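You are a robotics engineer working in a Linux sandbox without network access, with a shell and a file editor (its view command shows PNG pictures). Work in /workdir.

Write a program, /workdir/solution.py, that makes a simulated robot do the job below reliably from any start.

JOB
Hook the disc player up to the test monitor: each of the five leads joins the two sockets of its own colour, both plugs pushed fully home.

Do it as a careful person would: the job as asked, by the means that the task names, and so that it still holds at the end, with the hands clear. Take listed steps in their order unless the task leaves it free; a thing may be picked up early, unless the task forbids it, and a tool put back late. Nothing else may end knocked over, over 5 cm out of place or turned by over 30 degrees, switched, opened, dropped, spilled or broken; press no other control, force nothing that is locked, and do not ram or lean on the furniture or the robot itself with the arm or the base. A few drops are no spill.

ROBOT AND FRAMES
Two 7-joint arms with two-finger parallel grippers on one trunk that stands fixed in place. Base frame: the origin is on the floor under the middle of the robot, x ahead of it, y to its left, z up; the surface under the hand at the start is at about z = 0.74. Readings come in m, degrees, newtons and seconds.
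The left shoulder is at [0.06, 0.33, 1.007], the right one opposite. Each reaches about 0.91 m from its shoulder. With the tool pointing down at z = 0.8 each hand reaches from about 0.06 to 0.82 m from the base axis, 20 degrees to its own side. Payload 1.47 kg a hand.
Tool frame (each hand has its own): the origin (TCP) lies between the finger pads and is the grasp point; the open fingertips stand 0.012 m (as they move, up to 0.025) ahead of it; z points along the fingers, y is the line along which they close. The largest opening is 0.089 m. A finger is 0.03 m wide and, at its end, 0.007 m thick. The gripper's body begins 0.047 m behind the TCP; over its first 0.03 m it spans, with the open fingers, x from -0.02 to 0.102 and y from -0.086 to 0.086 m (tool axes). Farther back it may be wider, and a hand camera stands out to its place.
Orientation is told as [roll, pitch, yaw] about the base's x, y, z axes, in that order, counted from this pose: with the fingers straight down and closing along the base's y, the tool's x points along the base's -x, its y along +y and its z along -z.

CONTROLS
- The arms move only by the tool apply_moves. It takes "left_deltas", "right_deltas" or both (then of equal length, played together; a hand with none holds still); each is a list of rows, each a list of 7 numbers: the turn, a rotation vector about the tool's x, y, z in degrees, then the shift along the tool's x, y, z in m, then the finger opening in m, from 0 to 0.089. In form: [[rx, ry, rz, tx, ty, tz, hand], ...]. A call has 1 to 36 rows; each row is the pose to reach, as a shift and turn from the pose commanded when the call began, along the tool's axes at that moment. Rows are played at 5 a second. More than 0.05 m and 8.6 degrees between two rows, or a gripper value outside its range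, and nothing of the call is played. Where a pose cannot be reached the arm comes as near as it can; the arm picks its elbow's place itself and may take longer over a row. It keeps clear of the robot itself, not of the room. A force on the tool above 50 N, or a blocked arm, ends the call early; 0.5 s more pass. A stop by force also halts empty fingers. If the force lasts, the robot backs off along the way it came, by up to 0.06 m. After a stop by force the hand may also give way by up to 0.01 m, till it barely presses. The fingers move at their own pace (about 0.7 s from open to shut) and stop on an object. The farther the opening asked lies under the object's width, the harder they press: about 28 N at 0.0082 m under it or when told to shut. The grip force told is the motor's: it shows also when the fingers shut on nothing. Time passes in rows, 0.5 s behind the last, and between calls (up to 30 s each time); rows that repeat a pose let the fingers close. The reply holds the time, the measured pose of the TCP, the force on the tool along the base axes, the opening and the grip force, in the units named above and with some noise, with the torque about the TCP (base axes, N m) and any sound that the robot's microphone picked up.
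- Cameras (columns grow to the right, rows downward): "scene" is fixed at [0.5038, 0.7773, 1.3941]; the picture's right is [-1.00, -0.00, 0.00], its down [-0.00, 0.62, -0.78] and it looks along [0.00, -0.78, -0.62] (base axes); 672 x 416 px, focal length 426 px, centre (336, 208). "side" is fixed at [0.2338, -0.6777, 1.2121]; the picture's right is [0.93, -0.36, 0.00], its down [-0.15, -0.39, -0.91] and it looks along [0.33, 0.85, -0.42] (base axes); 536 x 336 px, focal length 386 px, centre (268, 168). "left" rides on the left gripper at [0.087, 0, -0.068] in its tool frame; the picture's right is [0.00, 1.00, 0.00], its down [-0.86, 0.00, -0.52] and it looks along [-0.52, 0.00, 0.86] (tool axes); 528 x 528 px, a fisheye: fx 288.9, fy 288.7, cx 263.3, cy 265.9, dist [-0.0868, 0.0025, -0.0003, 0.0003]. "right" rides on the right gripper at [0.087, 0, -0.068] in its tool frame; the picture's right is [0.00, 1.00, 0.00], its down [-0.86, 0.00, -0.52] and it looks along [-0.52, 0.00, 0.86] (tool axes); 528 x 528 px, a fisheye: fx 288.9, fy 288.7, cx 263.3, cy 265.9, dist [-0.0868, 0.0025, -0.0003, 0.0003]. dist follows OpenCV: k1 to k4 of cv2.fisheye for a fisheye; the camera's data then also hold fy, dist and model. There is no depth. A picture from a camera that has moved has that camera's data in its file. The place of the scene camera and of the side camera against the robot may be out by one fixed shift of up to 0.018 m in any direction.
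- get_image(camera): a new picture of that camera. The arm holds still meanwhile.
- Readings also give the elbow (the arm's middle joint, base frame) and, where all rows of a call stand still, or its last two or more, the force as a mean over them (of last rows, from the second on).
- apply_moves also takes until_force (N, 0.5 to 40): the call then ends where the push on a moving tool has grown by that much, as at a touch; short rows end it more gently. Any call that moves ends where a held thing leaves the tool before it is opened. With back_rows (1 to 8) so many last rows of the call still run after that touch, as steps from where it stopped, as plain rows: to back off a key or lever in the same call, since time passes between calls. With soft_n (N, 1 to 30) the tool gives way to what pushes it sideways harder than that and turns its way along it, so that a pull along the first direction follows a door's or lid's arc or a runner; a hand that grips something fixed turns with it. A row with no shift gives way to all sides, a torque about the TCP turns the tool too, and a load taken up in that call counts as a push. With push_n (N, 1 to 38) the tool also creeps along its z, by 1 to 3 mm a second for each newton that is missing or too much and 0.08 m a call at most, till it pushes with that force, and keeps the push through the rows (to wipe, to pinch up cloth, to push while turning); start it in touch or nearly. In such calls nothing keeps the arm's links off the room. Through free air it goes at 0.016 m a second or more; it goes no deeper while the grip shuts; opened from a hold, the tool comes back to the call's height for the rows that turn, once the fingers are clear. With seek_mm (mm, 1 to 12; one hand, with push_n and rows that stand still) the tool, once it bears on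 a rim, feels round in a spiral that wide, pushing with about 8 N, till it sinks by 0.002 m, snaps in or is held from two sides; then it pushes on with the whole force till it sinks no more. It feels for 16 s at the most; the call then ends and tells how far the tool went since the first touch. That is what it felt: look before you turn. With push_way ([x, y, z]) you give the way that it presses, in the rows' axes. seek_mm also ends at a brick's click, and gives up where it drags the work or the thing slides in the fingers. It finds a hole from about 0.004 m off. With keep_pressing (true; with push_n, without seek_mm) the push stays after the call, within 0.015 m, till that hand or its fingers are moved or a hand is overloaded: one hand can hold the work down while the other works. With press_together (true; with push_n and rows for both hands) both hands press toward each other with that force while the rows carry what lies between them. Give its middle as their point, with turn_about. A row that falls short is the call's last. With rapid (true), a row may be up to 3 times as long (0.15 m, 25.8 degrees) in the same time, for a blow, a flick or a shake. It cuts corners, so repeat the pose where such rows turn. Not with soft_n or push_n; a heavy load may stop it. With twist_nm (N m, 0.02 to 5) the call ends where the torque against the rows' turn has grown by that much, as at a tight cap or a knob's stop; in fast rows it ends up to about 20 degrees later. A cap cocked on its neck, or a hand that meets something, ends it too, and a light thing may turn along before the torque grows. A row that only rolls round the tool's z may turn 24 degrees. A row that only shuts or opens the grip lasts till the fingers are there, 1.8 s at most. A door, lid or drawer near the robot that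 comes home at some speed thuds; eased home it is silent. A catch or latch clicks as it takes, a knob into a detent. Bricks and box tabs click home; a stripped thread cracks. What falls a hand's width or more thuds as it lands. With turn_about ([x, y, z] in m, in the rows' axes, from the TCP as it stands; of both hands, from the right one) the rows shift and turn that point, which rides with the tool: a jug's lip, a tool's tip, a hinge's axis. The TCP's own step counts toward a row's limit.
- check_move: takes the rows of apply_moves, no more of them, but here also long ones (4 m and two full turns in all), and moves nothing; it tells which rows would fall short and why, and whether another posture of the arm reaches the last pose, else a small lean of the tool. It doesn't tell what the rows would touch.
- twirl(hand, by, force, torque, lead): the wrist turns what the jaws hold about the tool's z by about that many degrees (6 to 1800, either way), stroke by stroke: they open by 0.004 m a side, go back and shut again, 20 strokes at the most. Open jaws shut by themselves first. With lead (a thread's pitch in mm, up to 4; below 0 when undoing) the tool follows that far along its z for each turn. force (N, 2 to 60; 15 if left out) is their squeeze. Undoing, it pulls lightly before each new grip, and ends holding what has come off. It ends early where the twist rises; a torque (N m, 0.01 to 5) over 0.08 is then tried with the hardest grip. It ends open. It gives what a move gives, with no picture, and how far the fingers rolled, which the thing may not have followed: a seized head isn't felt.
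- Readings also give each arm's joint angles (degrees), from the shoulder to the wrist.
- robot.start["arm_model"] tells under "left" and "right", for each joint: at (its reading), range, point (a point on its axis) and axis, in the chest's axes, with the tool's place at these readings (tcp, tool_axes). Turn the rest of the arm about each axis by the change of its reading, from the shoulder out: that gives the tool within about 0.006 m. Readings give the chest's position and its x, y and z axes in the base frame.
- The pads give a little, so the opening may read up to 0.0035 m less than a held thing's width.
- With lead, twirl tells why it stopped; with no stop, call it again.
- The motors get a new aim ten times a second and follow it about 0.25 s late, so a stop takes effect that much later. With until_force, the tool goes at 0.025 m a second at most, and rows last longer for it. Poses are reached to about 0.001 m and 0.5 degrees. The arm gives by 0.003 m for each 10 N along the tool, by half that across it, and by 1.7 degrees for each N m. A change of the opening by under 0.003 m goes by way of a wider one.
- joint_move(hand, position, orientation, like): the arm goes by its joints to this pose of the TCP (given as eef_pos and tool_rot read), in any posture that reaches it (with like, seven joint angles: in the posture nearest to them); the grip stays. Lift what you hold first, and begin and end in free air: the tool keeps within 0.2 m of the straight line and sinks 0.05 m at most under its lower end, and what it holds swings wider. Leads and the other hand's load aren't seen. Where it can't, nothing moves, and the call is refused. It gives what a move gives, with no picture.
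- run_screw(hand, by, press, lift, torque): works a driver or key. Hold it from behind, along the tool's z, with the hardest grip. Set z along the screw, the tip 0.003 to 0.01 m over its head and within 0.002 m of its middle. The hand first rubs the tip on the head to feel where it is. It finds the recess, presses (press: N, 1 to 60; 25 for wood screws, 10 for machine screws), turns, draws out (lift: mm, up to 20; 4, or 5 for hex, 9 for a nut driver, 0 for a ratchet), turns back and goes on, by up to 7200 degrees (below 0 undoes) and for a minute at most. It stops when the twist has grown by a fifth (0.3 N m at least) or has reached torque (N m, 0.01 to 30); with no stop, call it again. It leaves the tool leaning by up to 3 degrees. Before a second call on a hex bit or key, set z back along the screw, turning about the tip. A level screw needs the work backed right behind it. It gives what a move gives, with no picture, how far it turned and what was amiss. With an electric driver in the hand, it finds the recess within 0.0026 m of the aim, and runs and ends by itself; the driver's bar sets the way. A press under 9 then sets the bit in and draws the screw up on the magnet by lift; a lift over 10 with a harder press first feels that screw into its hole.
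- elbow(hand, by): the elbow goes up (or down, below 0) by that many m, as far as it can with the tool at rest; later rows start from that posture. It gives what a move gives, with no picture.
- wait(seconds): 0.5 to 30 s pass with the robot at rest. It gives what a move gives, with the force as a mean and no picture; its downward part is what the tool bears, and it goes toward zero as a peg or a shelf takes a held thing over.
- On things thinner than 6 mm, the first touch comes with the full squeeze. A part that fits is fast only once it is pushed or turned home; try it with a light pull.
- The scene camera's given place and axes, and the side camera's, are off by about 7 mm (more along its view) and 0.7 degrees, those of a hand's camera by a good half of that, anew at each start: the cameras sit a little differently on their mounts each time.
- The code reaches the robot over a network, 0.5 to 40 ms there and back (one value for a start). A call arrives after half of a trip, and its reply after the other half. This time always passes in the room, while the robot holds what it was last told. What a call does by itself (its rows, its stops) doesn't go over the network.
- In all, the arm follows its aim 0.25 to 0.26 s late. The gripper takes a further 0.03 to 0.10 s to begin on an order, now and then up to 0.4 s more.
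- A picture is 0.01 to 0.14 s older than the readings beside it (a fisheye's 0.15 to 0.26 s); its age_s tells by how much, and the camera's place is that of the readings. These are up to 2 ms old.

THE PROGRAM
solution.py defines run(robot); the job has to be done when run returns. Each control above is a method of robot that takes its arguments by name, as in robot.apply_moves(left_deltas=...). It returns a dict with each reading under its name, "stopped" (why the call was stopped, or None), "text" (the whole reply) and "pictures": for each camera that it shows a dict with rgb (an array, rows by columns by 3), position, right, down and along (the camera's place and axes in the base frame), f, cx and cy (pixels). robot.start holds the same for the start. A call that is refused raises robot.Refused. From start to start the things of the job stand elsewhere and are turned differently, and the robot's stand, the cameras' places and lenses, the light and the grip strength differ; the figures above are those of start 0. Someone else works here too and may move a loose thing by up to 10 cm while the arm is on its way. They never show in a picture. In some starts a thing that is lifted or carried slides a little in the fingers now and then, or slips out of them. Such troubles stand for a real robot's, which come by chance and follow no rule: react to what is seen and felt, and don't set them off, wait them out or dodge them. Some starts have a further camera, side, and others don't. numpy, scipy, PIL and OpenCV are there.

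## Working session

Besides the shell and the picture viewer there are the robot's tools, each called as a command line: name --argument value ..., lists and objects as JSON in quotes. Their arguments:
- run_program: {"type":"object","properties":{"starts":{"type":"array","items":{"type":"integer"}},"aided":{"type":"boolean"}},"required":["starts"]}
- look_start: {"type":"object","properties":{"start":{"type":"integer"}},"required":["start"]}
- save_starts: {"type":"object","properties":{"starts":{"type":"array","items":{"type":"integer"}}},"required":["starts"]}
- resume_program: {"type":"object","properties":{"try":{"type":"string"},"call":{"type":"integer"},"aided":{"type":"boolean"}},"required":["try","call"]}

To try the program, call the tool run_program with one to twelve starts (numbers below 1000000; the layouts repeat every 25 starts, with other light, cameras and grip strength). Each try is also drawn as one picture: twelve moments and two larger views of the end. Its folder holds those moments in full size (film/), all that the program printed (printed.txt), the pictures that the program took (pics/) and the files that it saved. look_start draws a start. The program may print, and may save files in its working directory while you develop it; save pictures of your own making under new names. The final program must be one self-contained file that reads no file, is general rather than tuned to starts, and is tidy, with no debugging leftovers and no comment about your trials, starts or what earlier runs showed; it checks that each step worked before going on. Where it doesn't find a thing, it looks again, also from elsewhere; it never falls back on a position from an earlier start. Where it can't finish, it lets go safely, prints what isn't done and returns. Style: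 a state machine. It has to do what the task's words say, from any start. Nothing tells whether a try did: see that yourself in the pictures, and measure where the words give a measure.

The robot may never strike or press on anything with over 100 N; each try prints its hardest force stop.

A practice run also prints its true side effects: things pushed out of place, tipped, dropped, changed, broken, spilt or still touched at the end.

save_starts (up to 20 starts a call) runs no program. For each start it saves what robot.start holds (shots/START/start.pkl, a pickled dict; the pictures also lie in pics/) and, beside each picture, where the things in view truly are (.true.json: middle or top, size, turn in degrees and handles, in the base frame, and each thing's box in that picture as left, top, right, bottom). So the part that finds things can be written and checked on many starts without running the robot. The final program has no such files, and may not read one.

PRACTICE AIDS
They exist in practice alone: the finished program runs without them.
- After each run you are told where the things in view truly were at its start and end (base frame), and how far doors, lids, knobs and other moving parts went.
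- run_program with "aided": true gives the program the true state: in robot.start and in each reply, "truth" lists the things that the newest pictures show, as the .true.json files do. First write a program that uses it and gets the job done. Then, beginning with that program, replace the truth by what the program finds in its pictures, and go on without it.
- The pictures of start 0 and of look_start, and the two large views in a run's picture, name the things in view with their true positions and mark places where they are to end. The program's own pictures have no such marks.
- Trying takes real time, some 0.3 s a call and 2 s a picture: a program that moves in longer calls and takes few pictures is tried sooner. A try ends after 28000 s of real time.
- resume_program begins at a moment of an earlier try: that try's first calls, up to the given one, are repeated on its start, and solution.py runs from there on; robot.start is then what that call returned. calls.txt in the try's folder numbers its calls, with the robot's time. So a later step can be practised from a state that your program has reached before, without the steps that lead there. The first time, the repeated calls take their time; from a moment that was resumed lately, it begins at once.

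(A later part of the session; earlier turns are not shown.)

```bash
cd /workdir && cat src/e_job.py
```

```text
# ---------------------------------------------------------------- the job

class State(Enum):
    FIND_UNITS = "find_units"
    CALIBRATE = "calibrate"
    PLAN = "plan"
    TAKE_PLUG = "take_plug"
    TAKE_CABLE = "take_cable"
    CARRY = "carry"
    INSERT = "insert"
    RELEASE = "release"
    LAY_DOWN = "lay_down"
    TIP_UNIT = "tip_unit"
    RESEAT = "reseat"
    CHECK = "check"
    DONE = "done"


class Job:
    """Each state is a method that does its piece of work and gives the next state."""
    MOST_STATES = 300
    MOST_STEPS_A_LEAD = 14
    MOST_RESEATS = 2
    SURE_PLUG = 0.75  # the score of a plug that needs no second look
    ENTERED = 0.004  # a pin this deep has found its hole
    HOME_WITHIN = 0.003
    TRAVEL_HEIGHT = 0.10  # of the TCP over the bench
    RELEASE_OPENING = 0.023
    SNAG_FORCE = 5  # N: a carried lead that pulls this hard is caught

    # Where the hands look for the units: their y, left and right.
    SEARCH_POSTS = ((0.26, -0.08), (0.38, 0.04), (0.12, -0.22), (0.48, -0.36))
    # Where a hand looks at its unit from, to calibrate: back, outward, up; yaw, lean, roll.
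    CALIBRATION_POSTS = ((0.20, 0.0, 0.20, 0, 0, 0), (0.14, 0.01, 0.08, 10, 15, 20), (0.12, 0.0, 0.07, 0, 25, 0),
                         (0.10, 0.02, 0.06, 40, 0, 0), (0.09, 0.0, 0.04, 0, 0, 0))
    # Where the hands look at the bench from: back and outward from the units' middle, height; yaw.
    LOOKOUTS = ((0.18, 0.25, 0.26, 0), (0.10, 0.36, 0.22, 25), (0.28, 0.17, 0.20, 0))

    def __init__(self, robot):
        self.robot, self.rig = robot, Rig(robot)
        self.units = {}
        self.rig.dev_units = self.units  #DEV
        self.bench = BENCH_GUESS
        self.chart = self.step = None
        self.held_middle = self.held_axis = None  # in the tool's frame
        self.attempts = []  # colour and place of each grip since a plug last went home
        self.phantoms = []  # colour and place of what proved to be no plug
        self.proud = {}  # for a hand and a colour, how far that plug was last seen to stand out
        self.steps_taken = Counter()
        self.reseats = Counter()
        self.rounds = Counter()

    def run(self):
        state = State.FIND_UNITS
        for _ in range(self.MOST_STATES):
            if state is State.DONE:
                break
            self.rounds[state] += 1
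            log("STATE", state.name)  #DEV
            try:
                state = getattr(self, state.value)()
            except self.robot.Refused as refusal:
                print(f"A call was refused: {refusal}")
                self.let_go()
                state = State.PLAN if self.chart else State.FIND_UNITS
        self.let_go()
        self.report()

    # ------------------------------------------------------------ helpers

    @property
    def middle(self):
        return np.mean([unit.centre for unit in self.units.values()], axis=0)

    @property
    def open_leads(self):
        return [colour for colour in COLOURS if any(colour not in unit.plugged for unit in self.units.values())]

    def lookout(self, hand, index=0):
        back, outward, height, yaw = self.LOOKOUTS[index]
        at = np.r_[self.middle[:2] + [-back, SIDE[hand] * outward], self.bench + height]
        return Pose(at, SIDE[hand] * yaw)

    def way(self, hand, goal):
        """Waypoints to a pose: up, out from beside the units, across, and in again."""
        now = self.rig.pose(hand)
        height = self.bench + self.TRAVEL_HEIGHT
        front = min((unit.centre[0] for unit in self.units.values()), default=0.7) - 0.03
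        ends = [pose.at_height(max(pose.at[2], height)) for pose in (now, goal)]
        gates = [pose.shifted([min(front - pose.at[0], 0), 0, 0]) for pose in ends]
        points = [now]
        for pose in (ends[0], *gates, ends[1], goal):
            if norm(pose.at - points[-1].at) > 0.004 or norm(pose.angles - points[-1].angles) > 1 or pose is goal:
                points.append(pose)
        return points[1:]

    def travel(self, goals, hold=2):
        """Take empty hands to these poses, and a hand that would be in the way aside."""
        for hand in goals:
            if OTHER[hand] not in goals:
                self.make_room(hand, goals[hand].at[1])
        for _ in range(2):
            if self.rig.move_both({hand: self.way(hand, goal) for hand, goal in goals.items()}, hold=hold):
                break

    def make_room(self, hand, y):
        other = OTHER[hand]
        pose = self.rig.pose(other)
        lacking = 0.3 - SIDE[hand] * (y - pose.at[1])
        if lacking > 0.02 and self.rig.asked[other] > 0:
            self.rig.move(other, *self.way(other, pose.shifted([0, SIDE[other] * lacking, 0])))

    def rise(self, hand, by=0.065, hold=0):
        """Draw the fingers straight back."""
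        self.rig.shift(hand, -by * self.rig.pose(hand).axes[:, 2], step=0.02, hold=hold)

    def let_go(self):
        """Put down what the hands hold and take them up, clear of everything."""
        for hand in HANDS:
            if self.rig.asked[hand] == 0:
                pose = self.rig.pose(hand)
                self.rig.move(hand, pose.at_height(self.bench + FINGER_TIP), step=0.005, until_force=5)
                self.rig.grip(hand, self.RELEASE_OPENING)
                self.rise(hand)
        if self.units:
            self.travel({hand: self.lookout(hand) for hand in HANDS})

    def report(self):
        if len(self.units) < 2:
            print("Not done: the player and the monitor were not found.")
            return
        faults = [(colour, "monitor" if unit.has_screen else "player")
                  for colour in COLOURS for hand, unit in self.units.items()
                  if colour not in unit.plugged or self.proud[hand, colour] > self.HOME_WITHIN]
        for colour, name in faults:
            print(f"Not done: the {colour} lead is not home in the {name}.")
        if not faults:
            print("All five leads are home at both ends.")

    def locate(self, view, unit, ignore=None):
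        """Find the unit in this picture, also if it has been moved."""
        if track_unit(view, unit, ignore=ignore):
            return True
        found = search_unit(view, unit.centre, (0.11, 0.11), unit.colours)
        if found:
            found.plugged = unit.plugged
            if track_unit(view, found, ignore=ignore):
                log("unit moved", unit.centre, found.centre)  #DEV
                unit.centre, unit.yaw = found.centre, found.yaw
                return True
        log("unit not located")  #DEV
        return False

    def chart_around(self, view, at, reach=0.13):
        return BenchMap([view], self.units.values(), self.bench, at - reach, at + reach)

    def believable(self, plug):
        """A doubtful plug counts only where a hand can go and look at it, and until that has shown none."""
        return ((plug.score > self.SURE_PLUG or all(unit.distance(plug.at) > 0.05 for unit in self.units.values()))
                and not any(colour == plug.colour and norm(at - plug.at) < 0.02 for colour, at in self.phantoms))

    def holds_plug(self, hand):
        return 0.0112 < self.rig.opening(hand) < 0.0146

    def holds_cable(self, hand):
        return 0.001 < self.rig.opening(hand) < 0.007

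    def give_up_grip(self):
        """Open the fingers where they are and draw them back."""
        hand = self.step.hand
        if self.rig.asked[hand] == 0:
            self.rig.grip(hand, 0.02)
        self.rise(hand)
        return State.PLAN

    def descend(self, hand, pose):
        """Bring the open fingers down to a pose, or onto a cable just over it.  False if more is in the way."""
        rig, place = self.rig, pose.to_base(FINGERTIPS)
        above = np.r_[place[:2], max(place[2], self.bench + SHALLOW) + 0.001]
        if not (rig.move(hand, pose.shifted(0.04 * UP), step=0.02)
                and rig.aim(hand, FINGERTIPS, place + 0.02 * UP, step=0.005, until_force=6)
                and rig.aim(hand, FINGERTIPS, above, step=0.004, until_force=6)):
            return False
        rig.aim(hand, FINGERTIPS, place, step=0.003, hold=2)
        if rig.force(hand)[2] > 3:
            rig.shift(hand, 0.0003 * rig.force(hand)[2] * UP)
        return True

    def note_grip(self, pose, middle):
        """Remember how a plug lies in the fingers."""
        self.held_middle = pose.to_tool(middle) * [1, 0, 1]
        self.held_axis = heading(pose.yaw) @ pose.axes

    @property
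    def pin(self):
        return self.held_middle + PIN_TIP * self.held_axis

    def before_socket(self, gap):
        return self.step.unit.socket(self.step.colour) - gap * self.step.unit.inward

    def facing(self, gap, up=0.0):
        """The pose with the held plug's pin this far before its socket."""
        step = self.step
        pose = Pose(np.zeros(3), tool_yaw(step.hand, step.unit.yaw), step.lean, step.roll)
        return pose.placed(self.pin, self.before_socket(gap) + up * UP)

    def pin_depth(self):
        return (self.rig.pose(self.step.hand).to_base(self.pin) - self.before_socket(0)) @ self.step.unit.inward

    def held_outline(self, view):
        middle, axis = view.tool.to_base(self.held_middle), view.tool.axes @ self.held_axis
        return view.outline(plug_rings(middle, axis, ((-0.03, 0.009), (0.03, 0.009))))

    def shows_held_plug(self, view):
        """Whether the back of the plug shows between the fingers, in its colour."""
        line = view.tool.to_base(self.held_middle + np.outer(np.linspace(-0.03, -0.015, 8), self.held_axis))
        return view.sample(cv2.dilate(view.paint[self.step.colour], np.ones((7, 7))), line).mean() > 0.5

    def enter_hole(self):
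        """Push the pin in twice, too gently to slide the unit, and last feel round for the hole.

        False if it stays out.
        """
        rig, hand, unit = self.rig, self.step.hand, self.step.unit
        for force, feel in ((6, False), (10 if unit.has_screen else 6, False), (5, True)):
            if feel:
                pose = rig.pose(hand)
                rig.play({hand: [pose] * 3}, push_n=7, push_way=(unit.inward @ pose.axes).tolist(), seek_mm=5)
                log("NOTE sought", (rig.pose(hand).to_base(self.pin) - self.before_socket(0)) @ self.step.unit.frame.T * 1000)  #DEV
            if self.pin_depth() < self.ENTERED:
                self.ease_off()
                rig.shift(hand, (PIN_LENGTH - 0.001 - self.pin_depth()) * unit.inward, step=0.001, until_force=force)
            log("pushed", (rig.pose(hand).to_base(self.pin) - self.before_socket(0)) @ self.step.unit.frame.T * 1000)  #DEV
            if self.pin_depth() >= self.ENTERED or not self.holds_plug(hand):
                return self.holds_plug(hand)
        return False

    def push(self, length, bearing):
        """Push the plug on, bearing down on it with at least so many newtons, which keeps the unit from sliding."""
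        hand = self.step.hand
        lacking = np.clip(bearing - self.rig.force(hand)[2], 0, 8)
        self.rig.shift(hand, length * self.step.unit.inward - 0.0003 * lacking * UP, step=0.001)

    def push_home(self):
        """Push on to the snap and a little more.  Without a snap, a light pull tells if the plug is in."""
        rig, hand, inward = self.rig, self.step.hand, self.step.unit.inward
        for bearing in (0, 7):
            if not rig.snapped:
                self.push(0.004, bearing)
        if not rig.snapped:
            self.ease_off()
            rig.shift(hand, -0.002 * inward, step=0.001, hold=2)
            log("NOTE no snap", rig.force(hand))  #DEV
            if rig.force(hand) @ inward < 2.5:
                return False
            self.push(0.004, 7)
        self.push(0.0025, 0)
        log("home", self.pin_depth(), rig.force(hand))  #DEV
        return True

    def ease_off(self):
        """Take the push off the plug."""
        hand, inward = self.step.hand, self.step.unit.inward
        force = self.rig.force(hand) @ inward
        if force < -2:
            self.rig.shift(hand, 0.00025 * force * inward)

    def back_out(self, then):
        """Take the plug away from the panel."""
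        step = self.step
        self.rig.move(step.hand, self.rig.pose(step.hand).shifted(-0.02 * step.unit.inward), self.facing(0.03, 0.05),
                      step=0.02)
        step.tries += 1
        return then if self.holds_plug(step.hand) else self.give_up_grip()

    def bring(self, goal):
        """Take what the hand holds to just over a pose on the bench.  False if the lead catches on the way."""
        hand = self.step.hand
        now = self.rig.pose(hand)
        height = max(now.at[2], self.bench + 0.055)
        return self.rig.move(hand, now.at_height(height), goal.at_height(height), step=0.02,
                             until_force=self.SNAG_FORCE)

    def grip_seated(self, hand, colour):
        """Look where the unit stands now, and grip a plug that is in it.  False if that fails."""
        rig, unit = self.rig, self.units[hand]
        lean, roll = posture_for(hand, unit, colour)
        middle = plug_pose(hand, Plug(colour, np.zeros(3), 0), -PLUG_RADIUS, lean).to_tool(np.zeros(3))

        def over(gap):
            pose = Pose(np.zeros(3), tool_yaw(hand, unit.yaw), lean, roll)
            pose = pose.placed(middle, unit.seat(colour) - max(self.proud[hand, colour], 0) * unit.inward)
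            return pose.shifted(-gap * pose.axes[:, 2])

        rig.asked[hand] = self.RELEASE_OPENING
        self.travel({hand: over(0.065)})
        if not (self.locate(rig.look(hand), unit) and rig.move(hand, over(0.06), over(0.025), step=0.02)
                and rig.move(hand, over(0), step=0.004, until_force=6)):
            return False
        rig.grip(hand, 0.0)
        return self.holds_plug(hand)

    def inspect(self, view, hand, colours):
        """Note which of these plugs are in the unit, and how far they stand out.  Gives those in doubt."""
        unit = self.units[hand]
        if not self.locate(view, unit):
            return list(colours)
        doubts = []
        for colour in colours:
            proud = fit_seated_plug(view, unit, colour)
            if socket_is_empty(view, unit, colour):
                unit.plugged.discard(colour)
                self.proud.pop((hand, colour), None)
            elif proud is None:
                doubts.append(colour)
            else:
                unit.plugged.add(colour)
                self.proud[hand, colour] = proud
        return doubts

    def reseat_or(self, state):
        """Go and push a plug again that stands out, if there is one."""
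        for (hand, colour), proud in self.proud.items():
            if proud > self.HOME_WITHIN and self.reseats[hand, colour] < self.MOST_RESEATS:
                self.reseats[hand, colour] += 1
                unit = self.units[hand]
                self.step = Step(colour, hand, unit.seat(colour), unit.yaw, unit)
                return State.RESEAT
        return state

    # ------------------------------------------------------------ states

    def find_units(self):
        """Look along the bench until two rows of sockets are found."""
        if self.rounds[State.FIND_UNITS] > 4:
            return State.DONE
        self.units.clear()
        found = []
        for ys in self.SEARCH_POSTS:
            self.travel({hand: Pose(np.array([0.55, y, self.bench + 0.22]), 0, 22) for hand, y in zip(HANDS, ys)})
            for hand, y in zip(HANDS, ys):
                view = self.rig.look(hand)
                for aside in (0.0, 0.13, -0.13):
                    unit = search_unit(view, np.array([0.71, y + aside, self.bench + SOCKET_HEIGHT]), (0.12, 0.08))
                    if unit and all(norm(unit.centre - other.centre) > 0.2 for other in found):
                        found.append(unit)
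                    if len(found) == 2:
                        self.units.update(zip(HANDS, sorted(found, key=lambda unit: -unit.centre[1])))
                        return State.CALIBRATE
        return State.FIND_UNITS

    def calibrate(self):
        """Fit each hand camera's mount on its unit's sockets, and tell the monitor by its dark top."""
        views = {hand: [] for hand in HANDS}
        for back, outward, up, yaw, lean, roll in self.CALIBRATION_POSTS:
            self.rig.move_both({hand: [Pose(unit.centre + [-back, SIDE[hand] * outward, up], SIDE[hand] * yaw, lean,
                                            SIDE[hand] * roll)] for hand, unit in self.units.items()}, hold=2)
            for hand in HANDS:
                views[hand].append(self.rig.look(hand))
        if not all(fit_mount(views[hand], unit) is not None and read_row(views[hand], unit)
                   for hand, unit in self.units.items()):
            return State.FIND_UNITS
        height = self.middle[2]
        mounts = {hand: fit_mount(views[hand], unit, height) for hand, unit in self.units.items()}
        if any(mount is None for mount in mounts.values()):
            return State.FIND_UNITS
        self.rig.mount, self.bench = mounts, height - SOCKET_HEIGHT

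        def brightness(hand):
            unit, view = self.units[hand], views[hand][0]
            top = laid_out(patch(range(45, 80, 10), range(-40, 41, 10)), unit.centre + CASE[2][1] * UP, unit.yaw)
            return np.median(view.sample(view.tones[2], top))

        self.units[min(HANDS, key=brightness)].has_screen = True
        log("units", [(u.centre.round(4), round(u.yaw, 1), u.has_screen) for u in self.units.values()])  #DEV
        return State.PLAN

    def plan(self):
        """Map the bench, from more places if a plug is missing, and choose the next step."""
        colours = [colour for colour in self.open_leads if self.steps_taken[colour] < self.MOST_STEPS_A_LEAD]
        if not colours:
            return State.CHECK
        views = []
        self.rig.asked = dict.fromkeys(HANDS, WIDE_OPEN)
        for index in range(len(self.LOOKOUTS)):
            self.travel({hand: self.lookout(hand, index) for hand in HANDS})
            for hand in HANDS:
                if index == 0:
                    self.rig.ease_arm(hand)
                views.append(self.rig.look(hand))
                if index == 0 and len(self.units[hand].plugged) < 2:  # more plugs hide the sockets from here
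                    self.locate(views[-1], self.units[hand])
            self.chart = BenchMap(views, self.units.values(), self.bench,
                                  self.middle - [0.45, 0.56, 0], self.middle + [0.14, 0.56, 0])
            plugs, missing = {}, 0
            for colour in colours:
                count = sum(colour not in unit.plugged for unit in self.units.values())
                plugs[colour] = list(filter(self.believable, self.chart.find_plugs(colour)))[:count]
                missing += count - sum(plug.score > self.SURE_PLUG for plug in plugs[colour])
            log("plugs", [(c[0], p.at[:2].round(3).tolist(), p.yaw, round(p.score, 2)) for c in plugs for p in plugs[c]], "missing", missing)  #DEV
            if not missing:
                break
        self.step = Planner(self.chart, self.units, plugs, self.attempts).next_step()
        if self.step is None:
            return State.CHECK
        log("STEP", self.step.colour, self.step.hand, self.step.at, self.step.yaw, self.step.lean, self.step.roll, "cable" * self.step.by_cable, self.step.to and ("Plug array", self.step.to.at[:2].round(3).tolist(), round(self.step.to.yaw), "score"))  #DEV
        self.attempts.append((self.step.colour, self.step.at))
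        self.steps_taken[self.step.colour] += 1
        return State.TAKE_CABLE if self.step.by_cable else State.TAKE_PLUG

    def take_plug(self):
        """Look at the plug from close by, come down round it and grip it."""
        step, rig, hand = self.step, self.rig, self.step.hand
        self.make_room(hand, step.unit.seat(step.colour)[1] if step.unit else step.to.at[1])
        rig.asked[hand] = 0.025
        for _ in range(3):
            self.travel({hand: grip_pose(hand, step.at, step.yaw, self.bench, step.lean).shifted(0.065 * UP)})
            view = rig.look(hand)
            chart = self.chart_around(view, step.at)
            plugs = chart.find_plugs(step.colour)
            if not plugs:
                log("NOTE phantom")  #DEV
                self.phantoms.append((step.colour, step.at))
                return State.PLAN
            plug = refine_plug(view, min(plugs, key=lambda plug: norm(plug.at - step.at)))
            log("refined", plug.at, plug.yaw, plug.score, "by", plug.at - step.at)  #DEV
            in_place = norm(plug.at - step.at) < 0.015 and abs(wrap(plug.yaw - step.yaw)) < 15
            step.at, step.yaw = plug.at, plug.yaw
            grip = choose_grip(chart, plug, hand, self.units.values(), step.lean, (0.002, -0.001))
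            if in_place or grip is None:
                break
        if grip is None:
            self.attempts.append((step.colour, step.at))
            return self.give_up_grip()
        rig.asked[hand], pose = grip
        log("room", (grip[0], float(round(pose.to_base(FINGERTIPS)[2] - self.bench, 4)), float(pose.roll)))  #DEV
        if not self.descend(hand, pose):
            return self.give_up_grip()
        rig.grip(hand, 0.0)
        if not self.holds_plug(hand):
            return self.give_up_grip()
        step.taken_at = rig.pose(hand)
        self.note_grip(step.taken_at, plug.at)
        return State.CARRY if step.unit else State.LAY_DOWN

    def take_cable(self):
        """Pinch the cable at the planned spot."""
        step, rig, hand = self.step, self.rig, self.step.hand
        self.make_room(hand, step.to.at[1])
        rig.asked[hand] = PINCH_OPENING
        self.travel({hand: grip_pose(hand, step.at, step.yaw, self.bench).shifted(0.065 * UP)})
        chart = self.chart_around(rig.look(hand), step.at, 0.06)
        spots = [(at, step.yaw + wrap(2 * (yaw - step.yaw)) / 2) for at, yaw in cable_spots(chart, step.colour, step.at)]
        spots = [(at, yaw) for at, yaw in spots if norm(at - step.at) < 0.025
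                 and can_pinch(chart, step.colour, hand, at, yaw, self.units.values())]
        if not spots or not self.descend(hand, grip_pose(hand, *spots[0], self.bench, height=0.0)):
            return self.give_up_grip()
        rig.grip(hand, 0.0)
        return State.LAY_DOWN if self.holds_cable(hand) else self.give_up_grip()

    def lay_down(self):
        """Put the held plug or cable on the planned place, or back where it was taken."""
        step, rig, hand = self.step, self.rig, self.step.hand
        goal = step.to or step.taken_at
        arrived = self.bring(goal)
        if self.holds_plug(hand) or self.holds_cable(hand):
            if not arrived and step.under_unit and step.tries < 2:
                return State.TIP_UNIT
            rig.move(hand, rig.pose(hand).at_height(goal.at[2]), step=0.005, until_force=4)
        return self.give_up_grip()

    def tip_unit(self):
        """Tip a unit's front up by a plug that is in it, while the other hand draws the caught lead out."""
        step, rig, hand = self.step, self.rig, OTHER[self.step.hand]
        unit = self.units[hand]
        step.tries += 1
        pulled = (step.to.at - step.at) * [1, 1, 0]
        rig.shift(step.hand, -0.015 * pulled / norm(pulled))
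        if self.grip_seated(hand, min(unit.plugged, key=lambda colour: norm(unit.socket(colour) - unit.centre))):
            lift = 0.021 * UP + 0.005 * unit.inward
            rig.shift(hand, lift, step=0.002, hold=2)
            log("NOTE lifted", rig.force(hand))  #DEV
            rig.look(hand); rig.look(step.hand)  #DEV
            self.bring(step.to)
            rig.look(hand); rig.look(step.hand)  #DEV
            rig.shift(hand, -lift, step=0.001)
        rig.grip(hand, self.RELEASE_OPENING)
        self.rise(hand)
        return State.LAY_DOWN

    def carry(self):
        """Bring the plug over its socket, and look where the unit stands now."""
        step, rig, hand = self.step, self.rig, self.step.hand
        now = rig.pose(hand)
        lifted = now.shifted(0.05 * UP - 0.012 * heading(now.yaw))
        way = [] if step.tries else [now.shifted(0.015 * UP), lifted, self.facing(0.07, 0.06)]
        for gap, up in ((0.015, 0.07), (0.0, 0.10), (0.022, 0.055), (0.015, 0.07)):
            arrived = rig.move(hand, *way, self.facing(gap, up), step=0.025, hold=2, until_force=self.SNAG_FORCE)
            if not self.holds_plug(hand):
                return self.give_up_grip()
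            view, before, way = rig.look(hand), step.unit.centre, []
            if not arrived or not self.shows_held_plug(view):
                break
            if self.locate(view, step.unit, self.held_outline(view)) and norm(step.unit.centre - before) < 0.01:
                log("unit", step.unit.centre, step.unit.yaw, "by", step.unit.centre - before)  #DEV
                return State.INSERT
        return State.LAY_DOWN

    def insert(self):
        """Line the pin up with the hole, feel it go in, and push until the plug snaps home.

        A plug that misses lies askew in the fingers, so it is laid on a free place to be taken anew.
        """
        step, rig, hand = self.step, self.rig, self.step.hand
        rig.snapped = False
        rig.move(hand, self.facing(0.018, 0.025), step=0.02)
        if not (rig.move(hand, self.facing(0.014), step=0.005, until_force=8) and rig.is_at(hand, self.facing(0.014))):
            return self.back_out(State.LAY_DOWN if step.tries else State.CARRY)
        for gap in (0.0105, 0.007):
            rig.aim(hand, self.pin, self.before_socket(gap), step=0.004)
        log("aimed", (rig.pose(hand).to_base(self.pin) - self.before_socket(0)) @ self.step.unit.frame.T * 1000)  #DEV
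        if self.enter_hole() and self.push_home():
            return State.RELEASE
        rest = resting_place(self.chart, End(step.colour, hand, step.at), self.units.values())
        step.to = rest and plug_pose(hand, rest, self.bench, step.lean)
        return self.back_out(State.LAY_DOWN)

    def release(self):
        """Let go, and see whether the plug sits home."""
        step, rig, hand = self.step, self.rig, self.step.hand
        self.ease_off()
        rig.grip(hand, self.RELEASE_OPENING)
        self.rise(hand, hold=2)
        step.unit.plugged.add(step.colour)
        self.attempts.clear()
        self.proud[hand, step.colour] = 0.0
        self.inspect(rig.look(hand), hand, [step.colour])
        return self.reseat_or(State.PLAN)

    def reseat(self):
        """Grip a plug that stands out of its socket, and push it home."""
        hand, colour = self.step.hand, self.step.colour
        if self.grip_seated(hand, colour):
            self.push(self.proud[hand, colour] + 0.004, 5)
        return State.RELEASE

    def check(self):
        """Look at every plug in its socket, from a second place where the first leaves a doubt."""
        before = self.open_leads
        doubts = dict.fromkeys(HANDS, COLOURS)
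        self.rig.asked = dict.fromkeys(HANDS, WIDE_OPEN)
        for back, up in ((0.03, 0.085), (0.06, 0.11)):
            self.travel({hand: Pose(unit.centre - back * unit.inward + up * UP) for hand, unit in self.units.items()})
            doubts = {hand: colours and self.inspect(self.rig.look(hand), hand, colours)
                      for hand, colours in doubts.items()}
            if not any(doubts.values()):
                break
        self.attempts.clear()
        self.phantoms.clear()
        again = self.open_leads != before or (self.open_leads and self.rounds[State.CHECK] < 4)
        return self.reseat_or(State.PLAN if again else State.DONE)


def run(robot):
    Job(robot).run()
```

```bash
cd /workdir && cat src/d_plan.py
```

```text
# ---------------------------------------------------------------- planning

SHOULDER = np.array([0.06, 0.33, 1.007])
TOOL_LENGTH = 0.2467
ARM_REACH = 0.695
YAW_RANGE = (-22, 185)  # of the left hand; the right one's is its mirror image
POSTURES = ((0, 0), (0, 10), (8, 10), (12, 15), (15, 20), (20, 22))  # lean and roll, to reach farther

GRIP_SETBACK = 0.005  # the fingers' middle behind the plug's
DEEP, SHALLOW = 0.0012, 0.0046  # fingertips over the bench: down to it, or clear of a cable on it
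# Ways to take a plug, the best first: opening, fingertips' height, and a roll to keep the knuckles off a unit.
GRIPS = ((0.025, DEEP, 0), (0.021, DEEP, 0), (0.018, DEEP, 0), (0.025, SHALLOW, 0), (0.021, SHALLOW, 0),
         (0.018, SHALLOW, 0), (0.018, SHALLOW, 14), (0.018, SHALLOW, -14))
PINCH_OPENING = 0.016
STIFF_LENGTH = 0.09  # pinched this near, the cable carries its plug along in any direction


@dataclass
class End:
    """A loose end of a lead, the hand that is to plug it in, and its plug if that is in sight."""
    colour: str
    hand: str
    at: np.ndarray
    plug: Plug = None


@dataclass
class Step:
    """One piece of work: a plug goes into a unit, or a plug or a spot of its cable goes to another place."""
    colour: str
    hand: str
    at: np.ndarray
    yaw: float
    unit: Unit = None
    lean: float = 0.0
    roll: float = 0.0
    to: Pose = None
    by_cable: bool = False
    under_unit: bool = False  # the lead runs under the other hand's unit
    taken_at: Pose = None
    tries: int = 0


def tool_yaw(hand, yaw):
    return wrap(yaw, 85 * SIDE[hand])


def reachable(hand, pose, spare=0.0):
    flange = pose.at - TOOL_LENGTH * pose.axes[:, 2]
    return (norm(flange - SHOULDER * [1, SIDE[hand], 1]) <= ARM_REACH + spare
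            and YAW_RANGE[0] <= SIDE[hand] * pose.yaw <= YAW_RANGE[1])


def posture_for(hand, unit, colour):
    """The least lean and roll with which the hand reaches this socket."""
    seat = unit.seat(colour)
    toward = np.sign(seat[1] - SHOULDER[1] * SIDE[hand])
    for lean, roll in POSTURES:
        pose = Pose(seat, 0.0, lean, roll * toward)
        if reachable(hand, pose.shifted(-0.02 * pose.axes[:, 2])):
            break
    return lean, roll * toward


def grip_pose(hand, at, yaw, bench, lean=0.0, height=DEEP, roll=0.0):
    """The pose with the fingertips on both sides of this place, at a height over the bench."""
    pose = Pose(np.zeros(3), tool_yaw(hand, yaw), lean, roll)
    return pose.placed(FINGERTIPS, np.r_[at[:2], bench + height + FINGER_HALF_WIDTH * np.sin(np.radians(lean))])


def plug_pose(hand, plug, bench, lean=0.0, height=DEEP, roll=0.0):
    """The pose in which the hand takes this plug, or lays it down."""
    return grip_pose(hand, plug.at - GRIP_SETBACK * plug.axis, plug.yaw, bench, lean, height, roll)


def clears_units(pose, opening, units, margin=0.003):
    """Whether fingers, gripper body and camera keep off the units."""
    half = opening / 2
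    fingers = [[x, sign * (half + y), z] for y, z in ((0.007, FINGER_TIP), (0.013, 0.01), (0.016, -0.017),
                                                      (0.024, -0.033), (0.034, -0.041))
               for x in (-FINGER_HALF_WIDTH, 0, FINGER_HALF_WIDTH) for sign in (1, -1)]
    body = [[x, y, z] for x, y in ((-0.03, -0.086), (-0.03, 0), (-0.03, 0.086), (0.03, -0.086), (0.03, 0.086),
                                   (0.06, -0.04), (0.06, 0.04), (0.105, -0.02), (0.105, 0.02))
            for z in (-0.047, -0.1, -0.16)]
    points = pose.to_base(fingers + body)
    return all(unit.distance(points).min() > margin for unit in units)


def finger_zones(inner, outer, along):
    """The strips on both sides of a plug or a cable that the fingers sweep as they come down and shut."""
    across = np.arange(inner * 1000, outer * 1000 + 0.1, 1.5)
    return patch(along, np.r_[across, -across])


def possible_grips(plug, hand, units, bench, lean):
    """The grips that the units and the arm's reach allow: opening, pose, and whether it clears a cable."""
    for opening, height, roll in GRIPS:
        pose = plug_pose(hand, plug, bench, lean, height, roll)
        if (height == DEEP or not lean) and reachable(hand, pose, 0.015) and clears_units(pose, opening, units):
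            yield opening, pose, height == SHALLOW and not roll


def choose_grip(chart, plug, hand, units, lean, margins):
    """The opening and the pose with which this plug can be taken among the other leads, or None."""
    aside = np.abs((chart.points - plug.at) @ heading(plug.yaw + 90)) > 0.013
    others = chart.others(plug.colour) | (chart.mask[plug.colour] & aside)
    thick = chart.distance_to(chart.distance_to(~others) > 0.0042) < 0.0065

    def cover(image, points):
        return chart.sample(image, laid_out(points, plug.at, plug.yaw)).mean()

    if cover(others, patch(range(-18, 7, 2), (-3, 0, 3))) > 0.08:
        return None
    for margin in margins:
        for opening, pose, over_cables in possible_grips(plug, hand, units, chart.bench, lean):
            zones = finger_zones(0.008, opening / 2 + FINGER_THICKNESS + margin, range(-21, 12, 2))
            if cover((thick if over_cables else others) | chart.overhead, zones) < 0.01:
                return opening, pose
    return None


def cable_spots(chart, colour, near):
    """Places on a cable, each with the cable's yaw there, the nearest to a place first."""
    mask = chart.lead(colour, near)
    cells = chart.points[mask & (chart.distance_to(chart.distance_to(~mask) > 0.0042) > 0.016)]
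    spots, left = [], np.ones(len(cells), bool)
    for i in np.argsort(np.linalg.norm(cells - near, axis=1)):
        if left[i]:
            apart = np.linalg.norm(cells - cells[i], axis=1)
            left &= apart > 0.008
            piece = cells[apart < 0.014]
            _, spread, axes = np.linalg.svd(piece - piece.mean(0), full_matrices=False)
            if len(piece) > 30 and np.ptp(piece @ axes[0]) > 0.022 and spread[1] < 0.35 * spread[0]:
                spots.append((piece.mean(0), yaw_of(axes[0] * np.sign(axes[0] @ (near - cells[i])))))
    return spots


def can_pinch(chart, colour, hand, at, yaw, units):
    pose = grip_pose(hand, at, yaw, chart.bench)
    zones = laid_out(finger_zones(0, PINCH_OPENING / 2 + FINGER_THICKNESS + 0.002, range(-17, 18, 2)), at, yaw)
    return (reachable(hand, pose, 0.015) and clears_units(pose, PINCH_OPENING, units)
            and chart.sample(chart.others(colour) | chart.overhead, zones).mean() < 0.01)


def resting_place(chart, end, units):
    """A free place near an end of a lead, and a yaw, in which its plug is easy to take."""
    colour, hand = end.colour, end.hand
    seats = [unit.seat(colour) for unit in units if colour in unit.plugged]
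    cable = chart.points[chart.lead(colour, end.at)]
    far_end = seats[0] if seats else cable[np.argmax(np.linalg.norm(cable - end.at, axis=1))]
    span = (0.25, 0.41) if seats else (min(norm(end.at - far_end), 0.42) - 0.04, 1.0)
    root = far_end - [0.1, 0, 0] if seats else cable.mean(0)
    stays = chart.mask[colour] & (np.linalg.norm(chart.points - end.at, axis=-1) > 0.18)
    room = np.minimum(chart.distance_to(chart.others(colour) | chart.overhead | stays | ~chart.seen),
                      chart.distance_to(chart.bulky) - 0.01)
    best = None
    for at in chart.points[::10, ::10].reshape(-1, 3):
        if not (0.03 < norm(at - end.at) < 0.25 and at[0] > 0.33 and span[0] < norm(at - far_end) < span[1]):
            continue
        yaw = SIDE[hand] * np.clip(SIDE[hand] * tool_yaw(hand, yaw_of(at - root)), 25, 140)
        if min(unit.distance(at) for unit in units) < 0.06 or not reachable(hand, Pose(at, yaw)):
            continue
        free = chart.sample(room, laid_out(patch((-30, -15, 0, 15, 30), (0,)), at, yaw)).min()
        worth = min(free, 0.03) - 0.08 * norm(at - end.at)
        if best is None or worth > best[0]:
            best = worth, Plug(colour, np.r_[at[:2], chart.bench + PLUG_RADIUS], float(yaw))


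class Planner:
    """Chooses the next step from the map of the bench."""
    MARGINS = (-0.003,)  # the map from afar shows things a little too wide

    def __init__(self, chart, units, plugs, attempts):
        self.chart, self.units, self.attempts = chart, units, attempts
        self.ends = [end for colour in plugs for end in self.loose_ends(colour, plugs[colour])]

    def next_step(self):
        """First free what the units corner, then plug in what covers nothing, then see to the rest."""
        ends = sorted((end for end in self.ends if not any(map(self.caught, self.partners(end)))), key=self.rank)
        choices = chain((self.free(end) for end in ends if self.cornered(end)),
                        (self.plug_in(end) for end in ends if not self.would_cover(end)),
                        (self.free(end) for end in ends if not self.plug_in(end)),
                        (self.plug_in(end) for end in sorted(ends, key=self.would_cover)))
        return next(filter(None, choices), None)

    def cable(self, colour, near=None):
        return self.chart.points[self.chart.lead(colour, near)]

    def loose_ends(self, colour, plugs):
        """The ends of a lead that aren't plugged in, each given to the hand on its side."""
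        hands = [hand for hand in HANDS if colour not in self.units[hand].plugged]
        plugs, cable = sorted(plugs, key=lambda plug: -plug.at[1]), self.cable(colour)
        if not len(cable):
            return []
        if len(hands) == 2 and len(plugs) == 1:
            plugs.insert(int(plugs[0].at[1] > cable[:, 1].mean()), None)
        return [End(colour, hand, plug.at if plug else cable[np.argmax(SIDE[hand] * cable[:, 1])], plug)
                for hand, plug in zip(hands, plugs + [None, None])]

    def partners(self, end):
        """The other end of this lead, if that is loose too."""
        return [other for other in self.ends if other.colour == end.colour and other is not end]

    def rank(self, end):
        """A begun lead comes first, then the one nearest to the units, at the end that drags the other less."""
        spans = [norm(self.units[end.hand].seat(end.colour) - other.at) for other in self.partners(end)]
        return len(spans), -self.cable(end.colour)[:, 0].mean(), spans

    def would_cover(self, end):
        """How many loose plugs this end's cable would lie over, once plugged in."""
        unit, count = self.units[end.hand], 0
        for other in self.ends:
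            ahead, aside, _ = (other.at - unit.socket(end.colour)) @ unit.frame.T
            if other.hand == end.hand and other is not end and ahead > -0.24:
                count += SIDE[end.hand] * aside < 0.045 + 0.3 * min(ahead + 0.1, 0)
        return count

    def caught(self, end):
        """Whether the lead may be caught behind a foot: it goes under the unit, and ends beside it or won't come."""
        unit = self.units[end.hand]
        return ((end.plug is None or (end.at - unit.centre) @ unit.inward > 0
                 or self.attempts_at(end.colour, end.at) >= 2)
                and unit.distance(self.cable(end.colour, end.at)).min() < 0.006)

    def cornered(self, end):
        """Whether a unit, or the arm's reach, keeps the hand from this plug."""
        unit = self.units[end.hand]
        lean, _ = posture_for(end.hand, unit, end.colour)
        return self.caught(end) or (end.plug and not any(
            possible_grips(end.plug, end.hand, self.units.values(), self.chart.bench, lean)))

    def attempts_at(self, colour, place):
        return sum(name == colour and norm(at - place) < 0.02 for name, at in self.attempts)

    def can_take(self, end, hand, lean):
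        return (end.plug and self.attempts_at(end.colour, end.at) < 2 and not self.caught(end)
                and choose_grip(self.chart, end.plug, hand, self.units.values(), lean, self.MARGINS))

    def plug_in(self, end):
        unit = self.units[end.hand]
        lean, roll = posture_for(end.hand, unit, end.colour)
        if self.can_take(end, end.hand, lean):
            return Step(end.colour, end.hand, end.at, end.plug.yaw, unit, lean, roll)
        return None

    def free(self, end):
        """A step that brings this end into the open."""
        if self.caught(end):
            return self.draw_out(end)
        rest = resting_place(self.chart, end, self.units.values())
        return (rest and (self.relay(end, rest) or self.fetch(end, rest))) or self.drag(end)

    def relay(self, end, rest):
        """Have either hand take the plug and lay it at the resting place."""
        for hand, yaw in ((end.hand, rest.yaw), (OTHER[end.hand], 0.0)):
            to = plug_pose(hand, Plug(end.colour, rest.at, yaw), self.chart.bench)
            if reachable(hand, to) and self.can_take(end, hand, 0):
                return Step(end.colour, hand, end.at, end.plug.yaw, to=to)
        return None

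    def pinches(self, end, hands):
        """Ways to pinch the lead, the nearest to this end first: hand, place, yaw, and whether that faces away."""
        units = self.units.values()
        for at, yaw in cable_spots(self.chart, end.colour, end.at):
            if not self.attempts_at(end.colour, at) and all(span > 0.16 for span in self.spans(end.colour, at)):
                for hand, turn in product(hands, (0, 180)):
                    if can_pinch(self.chart, end.colour, hand, at, yaw + turn, units):
                        yield hand, at, yaw + turn, turn

    def spans(self, colour, place):
        """How far a place is from the end of this lead that is plugged in, if one is."""
        return [norm(unit.seat(colour) - place) for unit in self.units.values() if colour in unit.plugged]

    def can_lay(self, hand, pose):
        return (reachable(hand, pose) and pose.at[0] > 0.3 and clears_units(pose, 0.02, self.units.values())
                and self.chart.sample(self.chart.distance_to(self.chart.bulky), [pose.at], 1.0)[0] > 0.03)

    def fetch(self, end, rest):
        """Pinch the cable close behind the plug, and lay the plug at the resting place."""
        for hand, at, yaw, turn in self.pinches(end, (end.hand, OTHER[end.hand])):
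            tail = norm(at - end.at)
            if tail > STIFF_LENGTH:
                break
            to = grip_pose(hand, rest.at - tail * rest.axis, rest.yaw + turn, self.chart.bench)
            if self.can_lay(hand, to) and abs(to.yaw - tool_yaw(hand, yaw)) < 120:
                return Step(end.colour, hand, at, yaw, to=to, by_cable=True)
        return None

    def pull(self, end, hand, at, yaw, lengths, slants):
        """Where a hand that holds the lead at a place can take it: away from this end, and from the units."""
        tail = norm(at - end.at)
        for length, slant in product(lengths, slants):
            way = (at - end.at) * [1, 1, 0] / tail - slant * self.units[end.hand].inward
            place = at + length * way / norm(way)
            to = grip_pose(hand, place, yaw, self.chart.bench)
            if (norm(place - end.at) > tail + 0.04 and self.can_lay(hand, to)
                    and all(span + tail < CABLE_LENGTH for span in self.spans(end.colour, place))):
                return to
        return None

    def drag(self, end):
        """Pinch the cable farther along, and draw this end after it."""
        for hand, at, yaw, _ in self.pinches(end, (end.hand, OTHER[end.hand])):
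            to = self.pull(end, hand, at, yaw, (0.14, 0.11, 0.08), (1.15,))
            if to:
                return Step(end.colour, hand, at, yaw, to=to, by_cable=True)
        return None

    def draw_out(self, end):
        """Have the far hand draw a caught lead out, once the unit has a plug in it to be tipped up by."""
        hand = OTHER[end.hand]
        if not self.units[end.hand].plugged:
            others = [other for other in self.ends if other.hand == end.hand and other is not end]
            return next(filter(None, map(self.plug_in, sorted(others, key=self.would_cover))), None)
        holds = [(other.at, other.plug.yaw, False) for other in self.partners(end) if self.can_take(other, hand, 0)]
        holds += [(at, yaw, True) for _, at, yaw, _ in self.pinches(end, [hand])][::-1]
        for at, yaw, by_cable in holds:
            to = self.pull(end, hand, at, yaw, (0.36, 0.30, 0.24, 0.18), (0.35, 0.7, 1.15))
            if to:
                return Step(end.colour, hand, at, yaw, to=to, by_cable=by_cable, under_unit=True)
        return None
```

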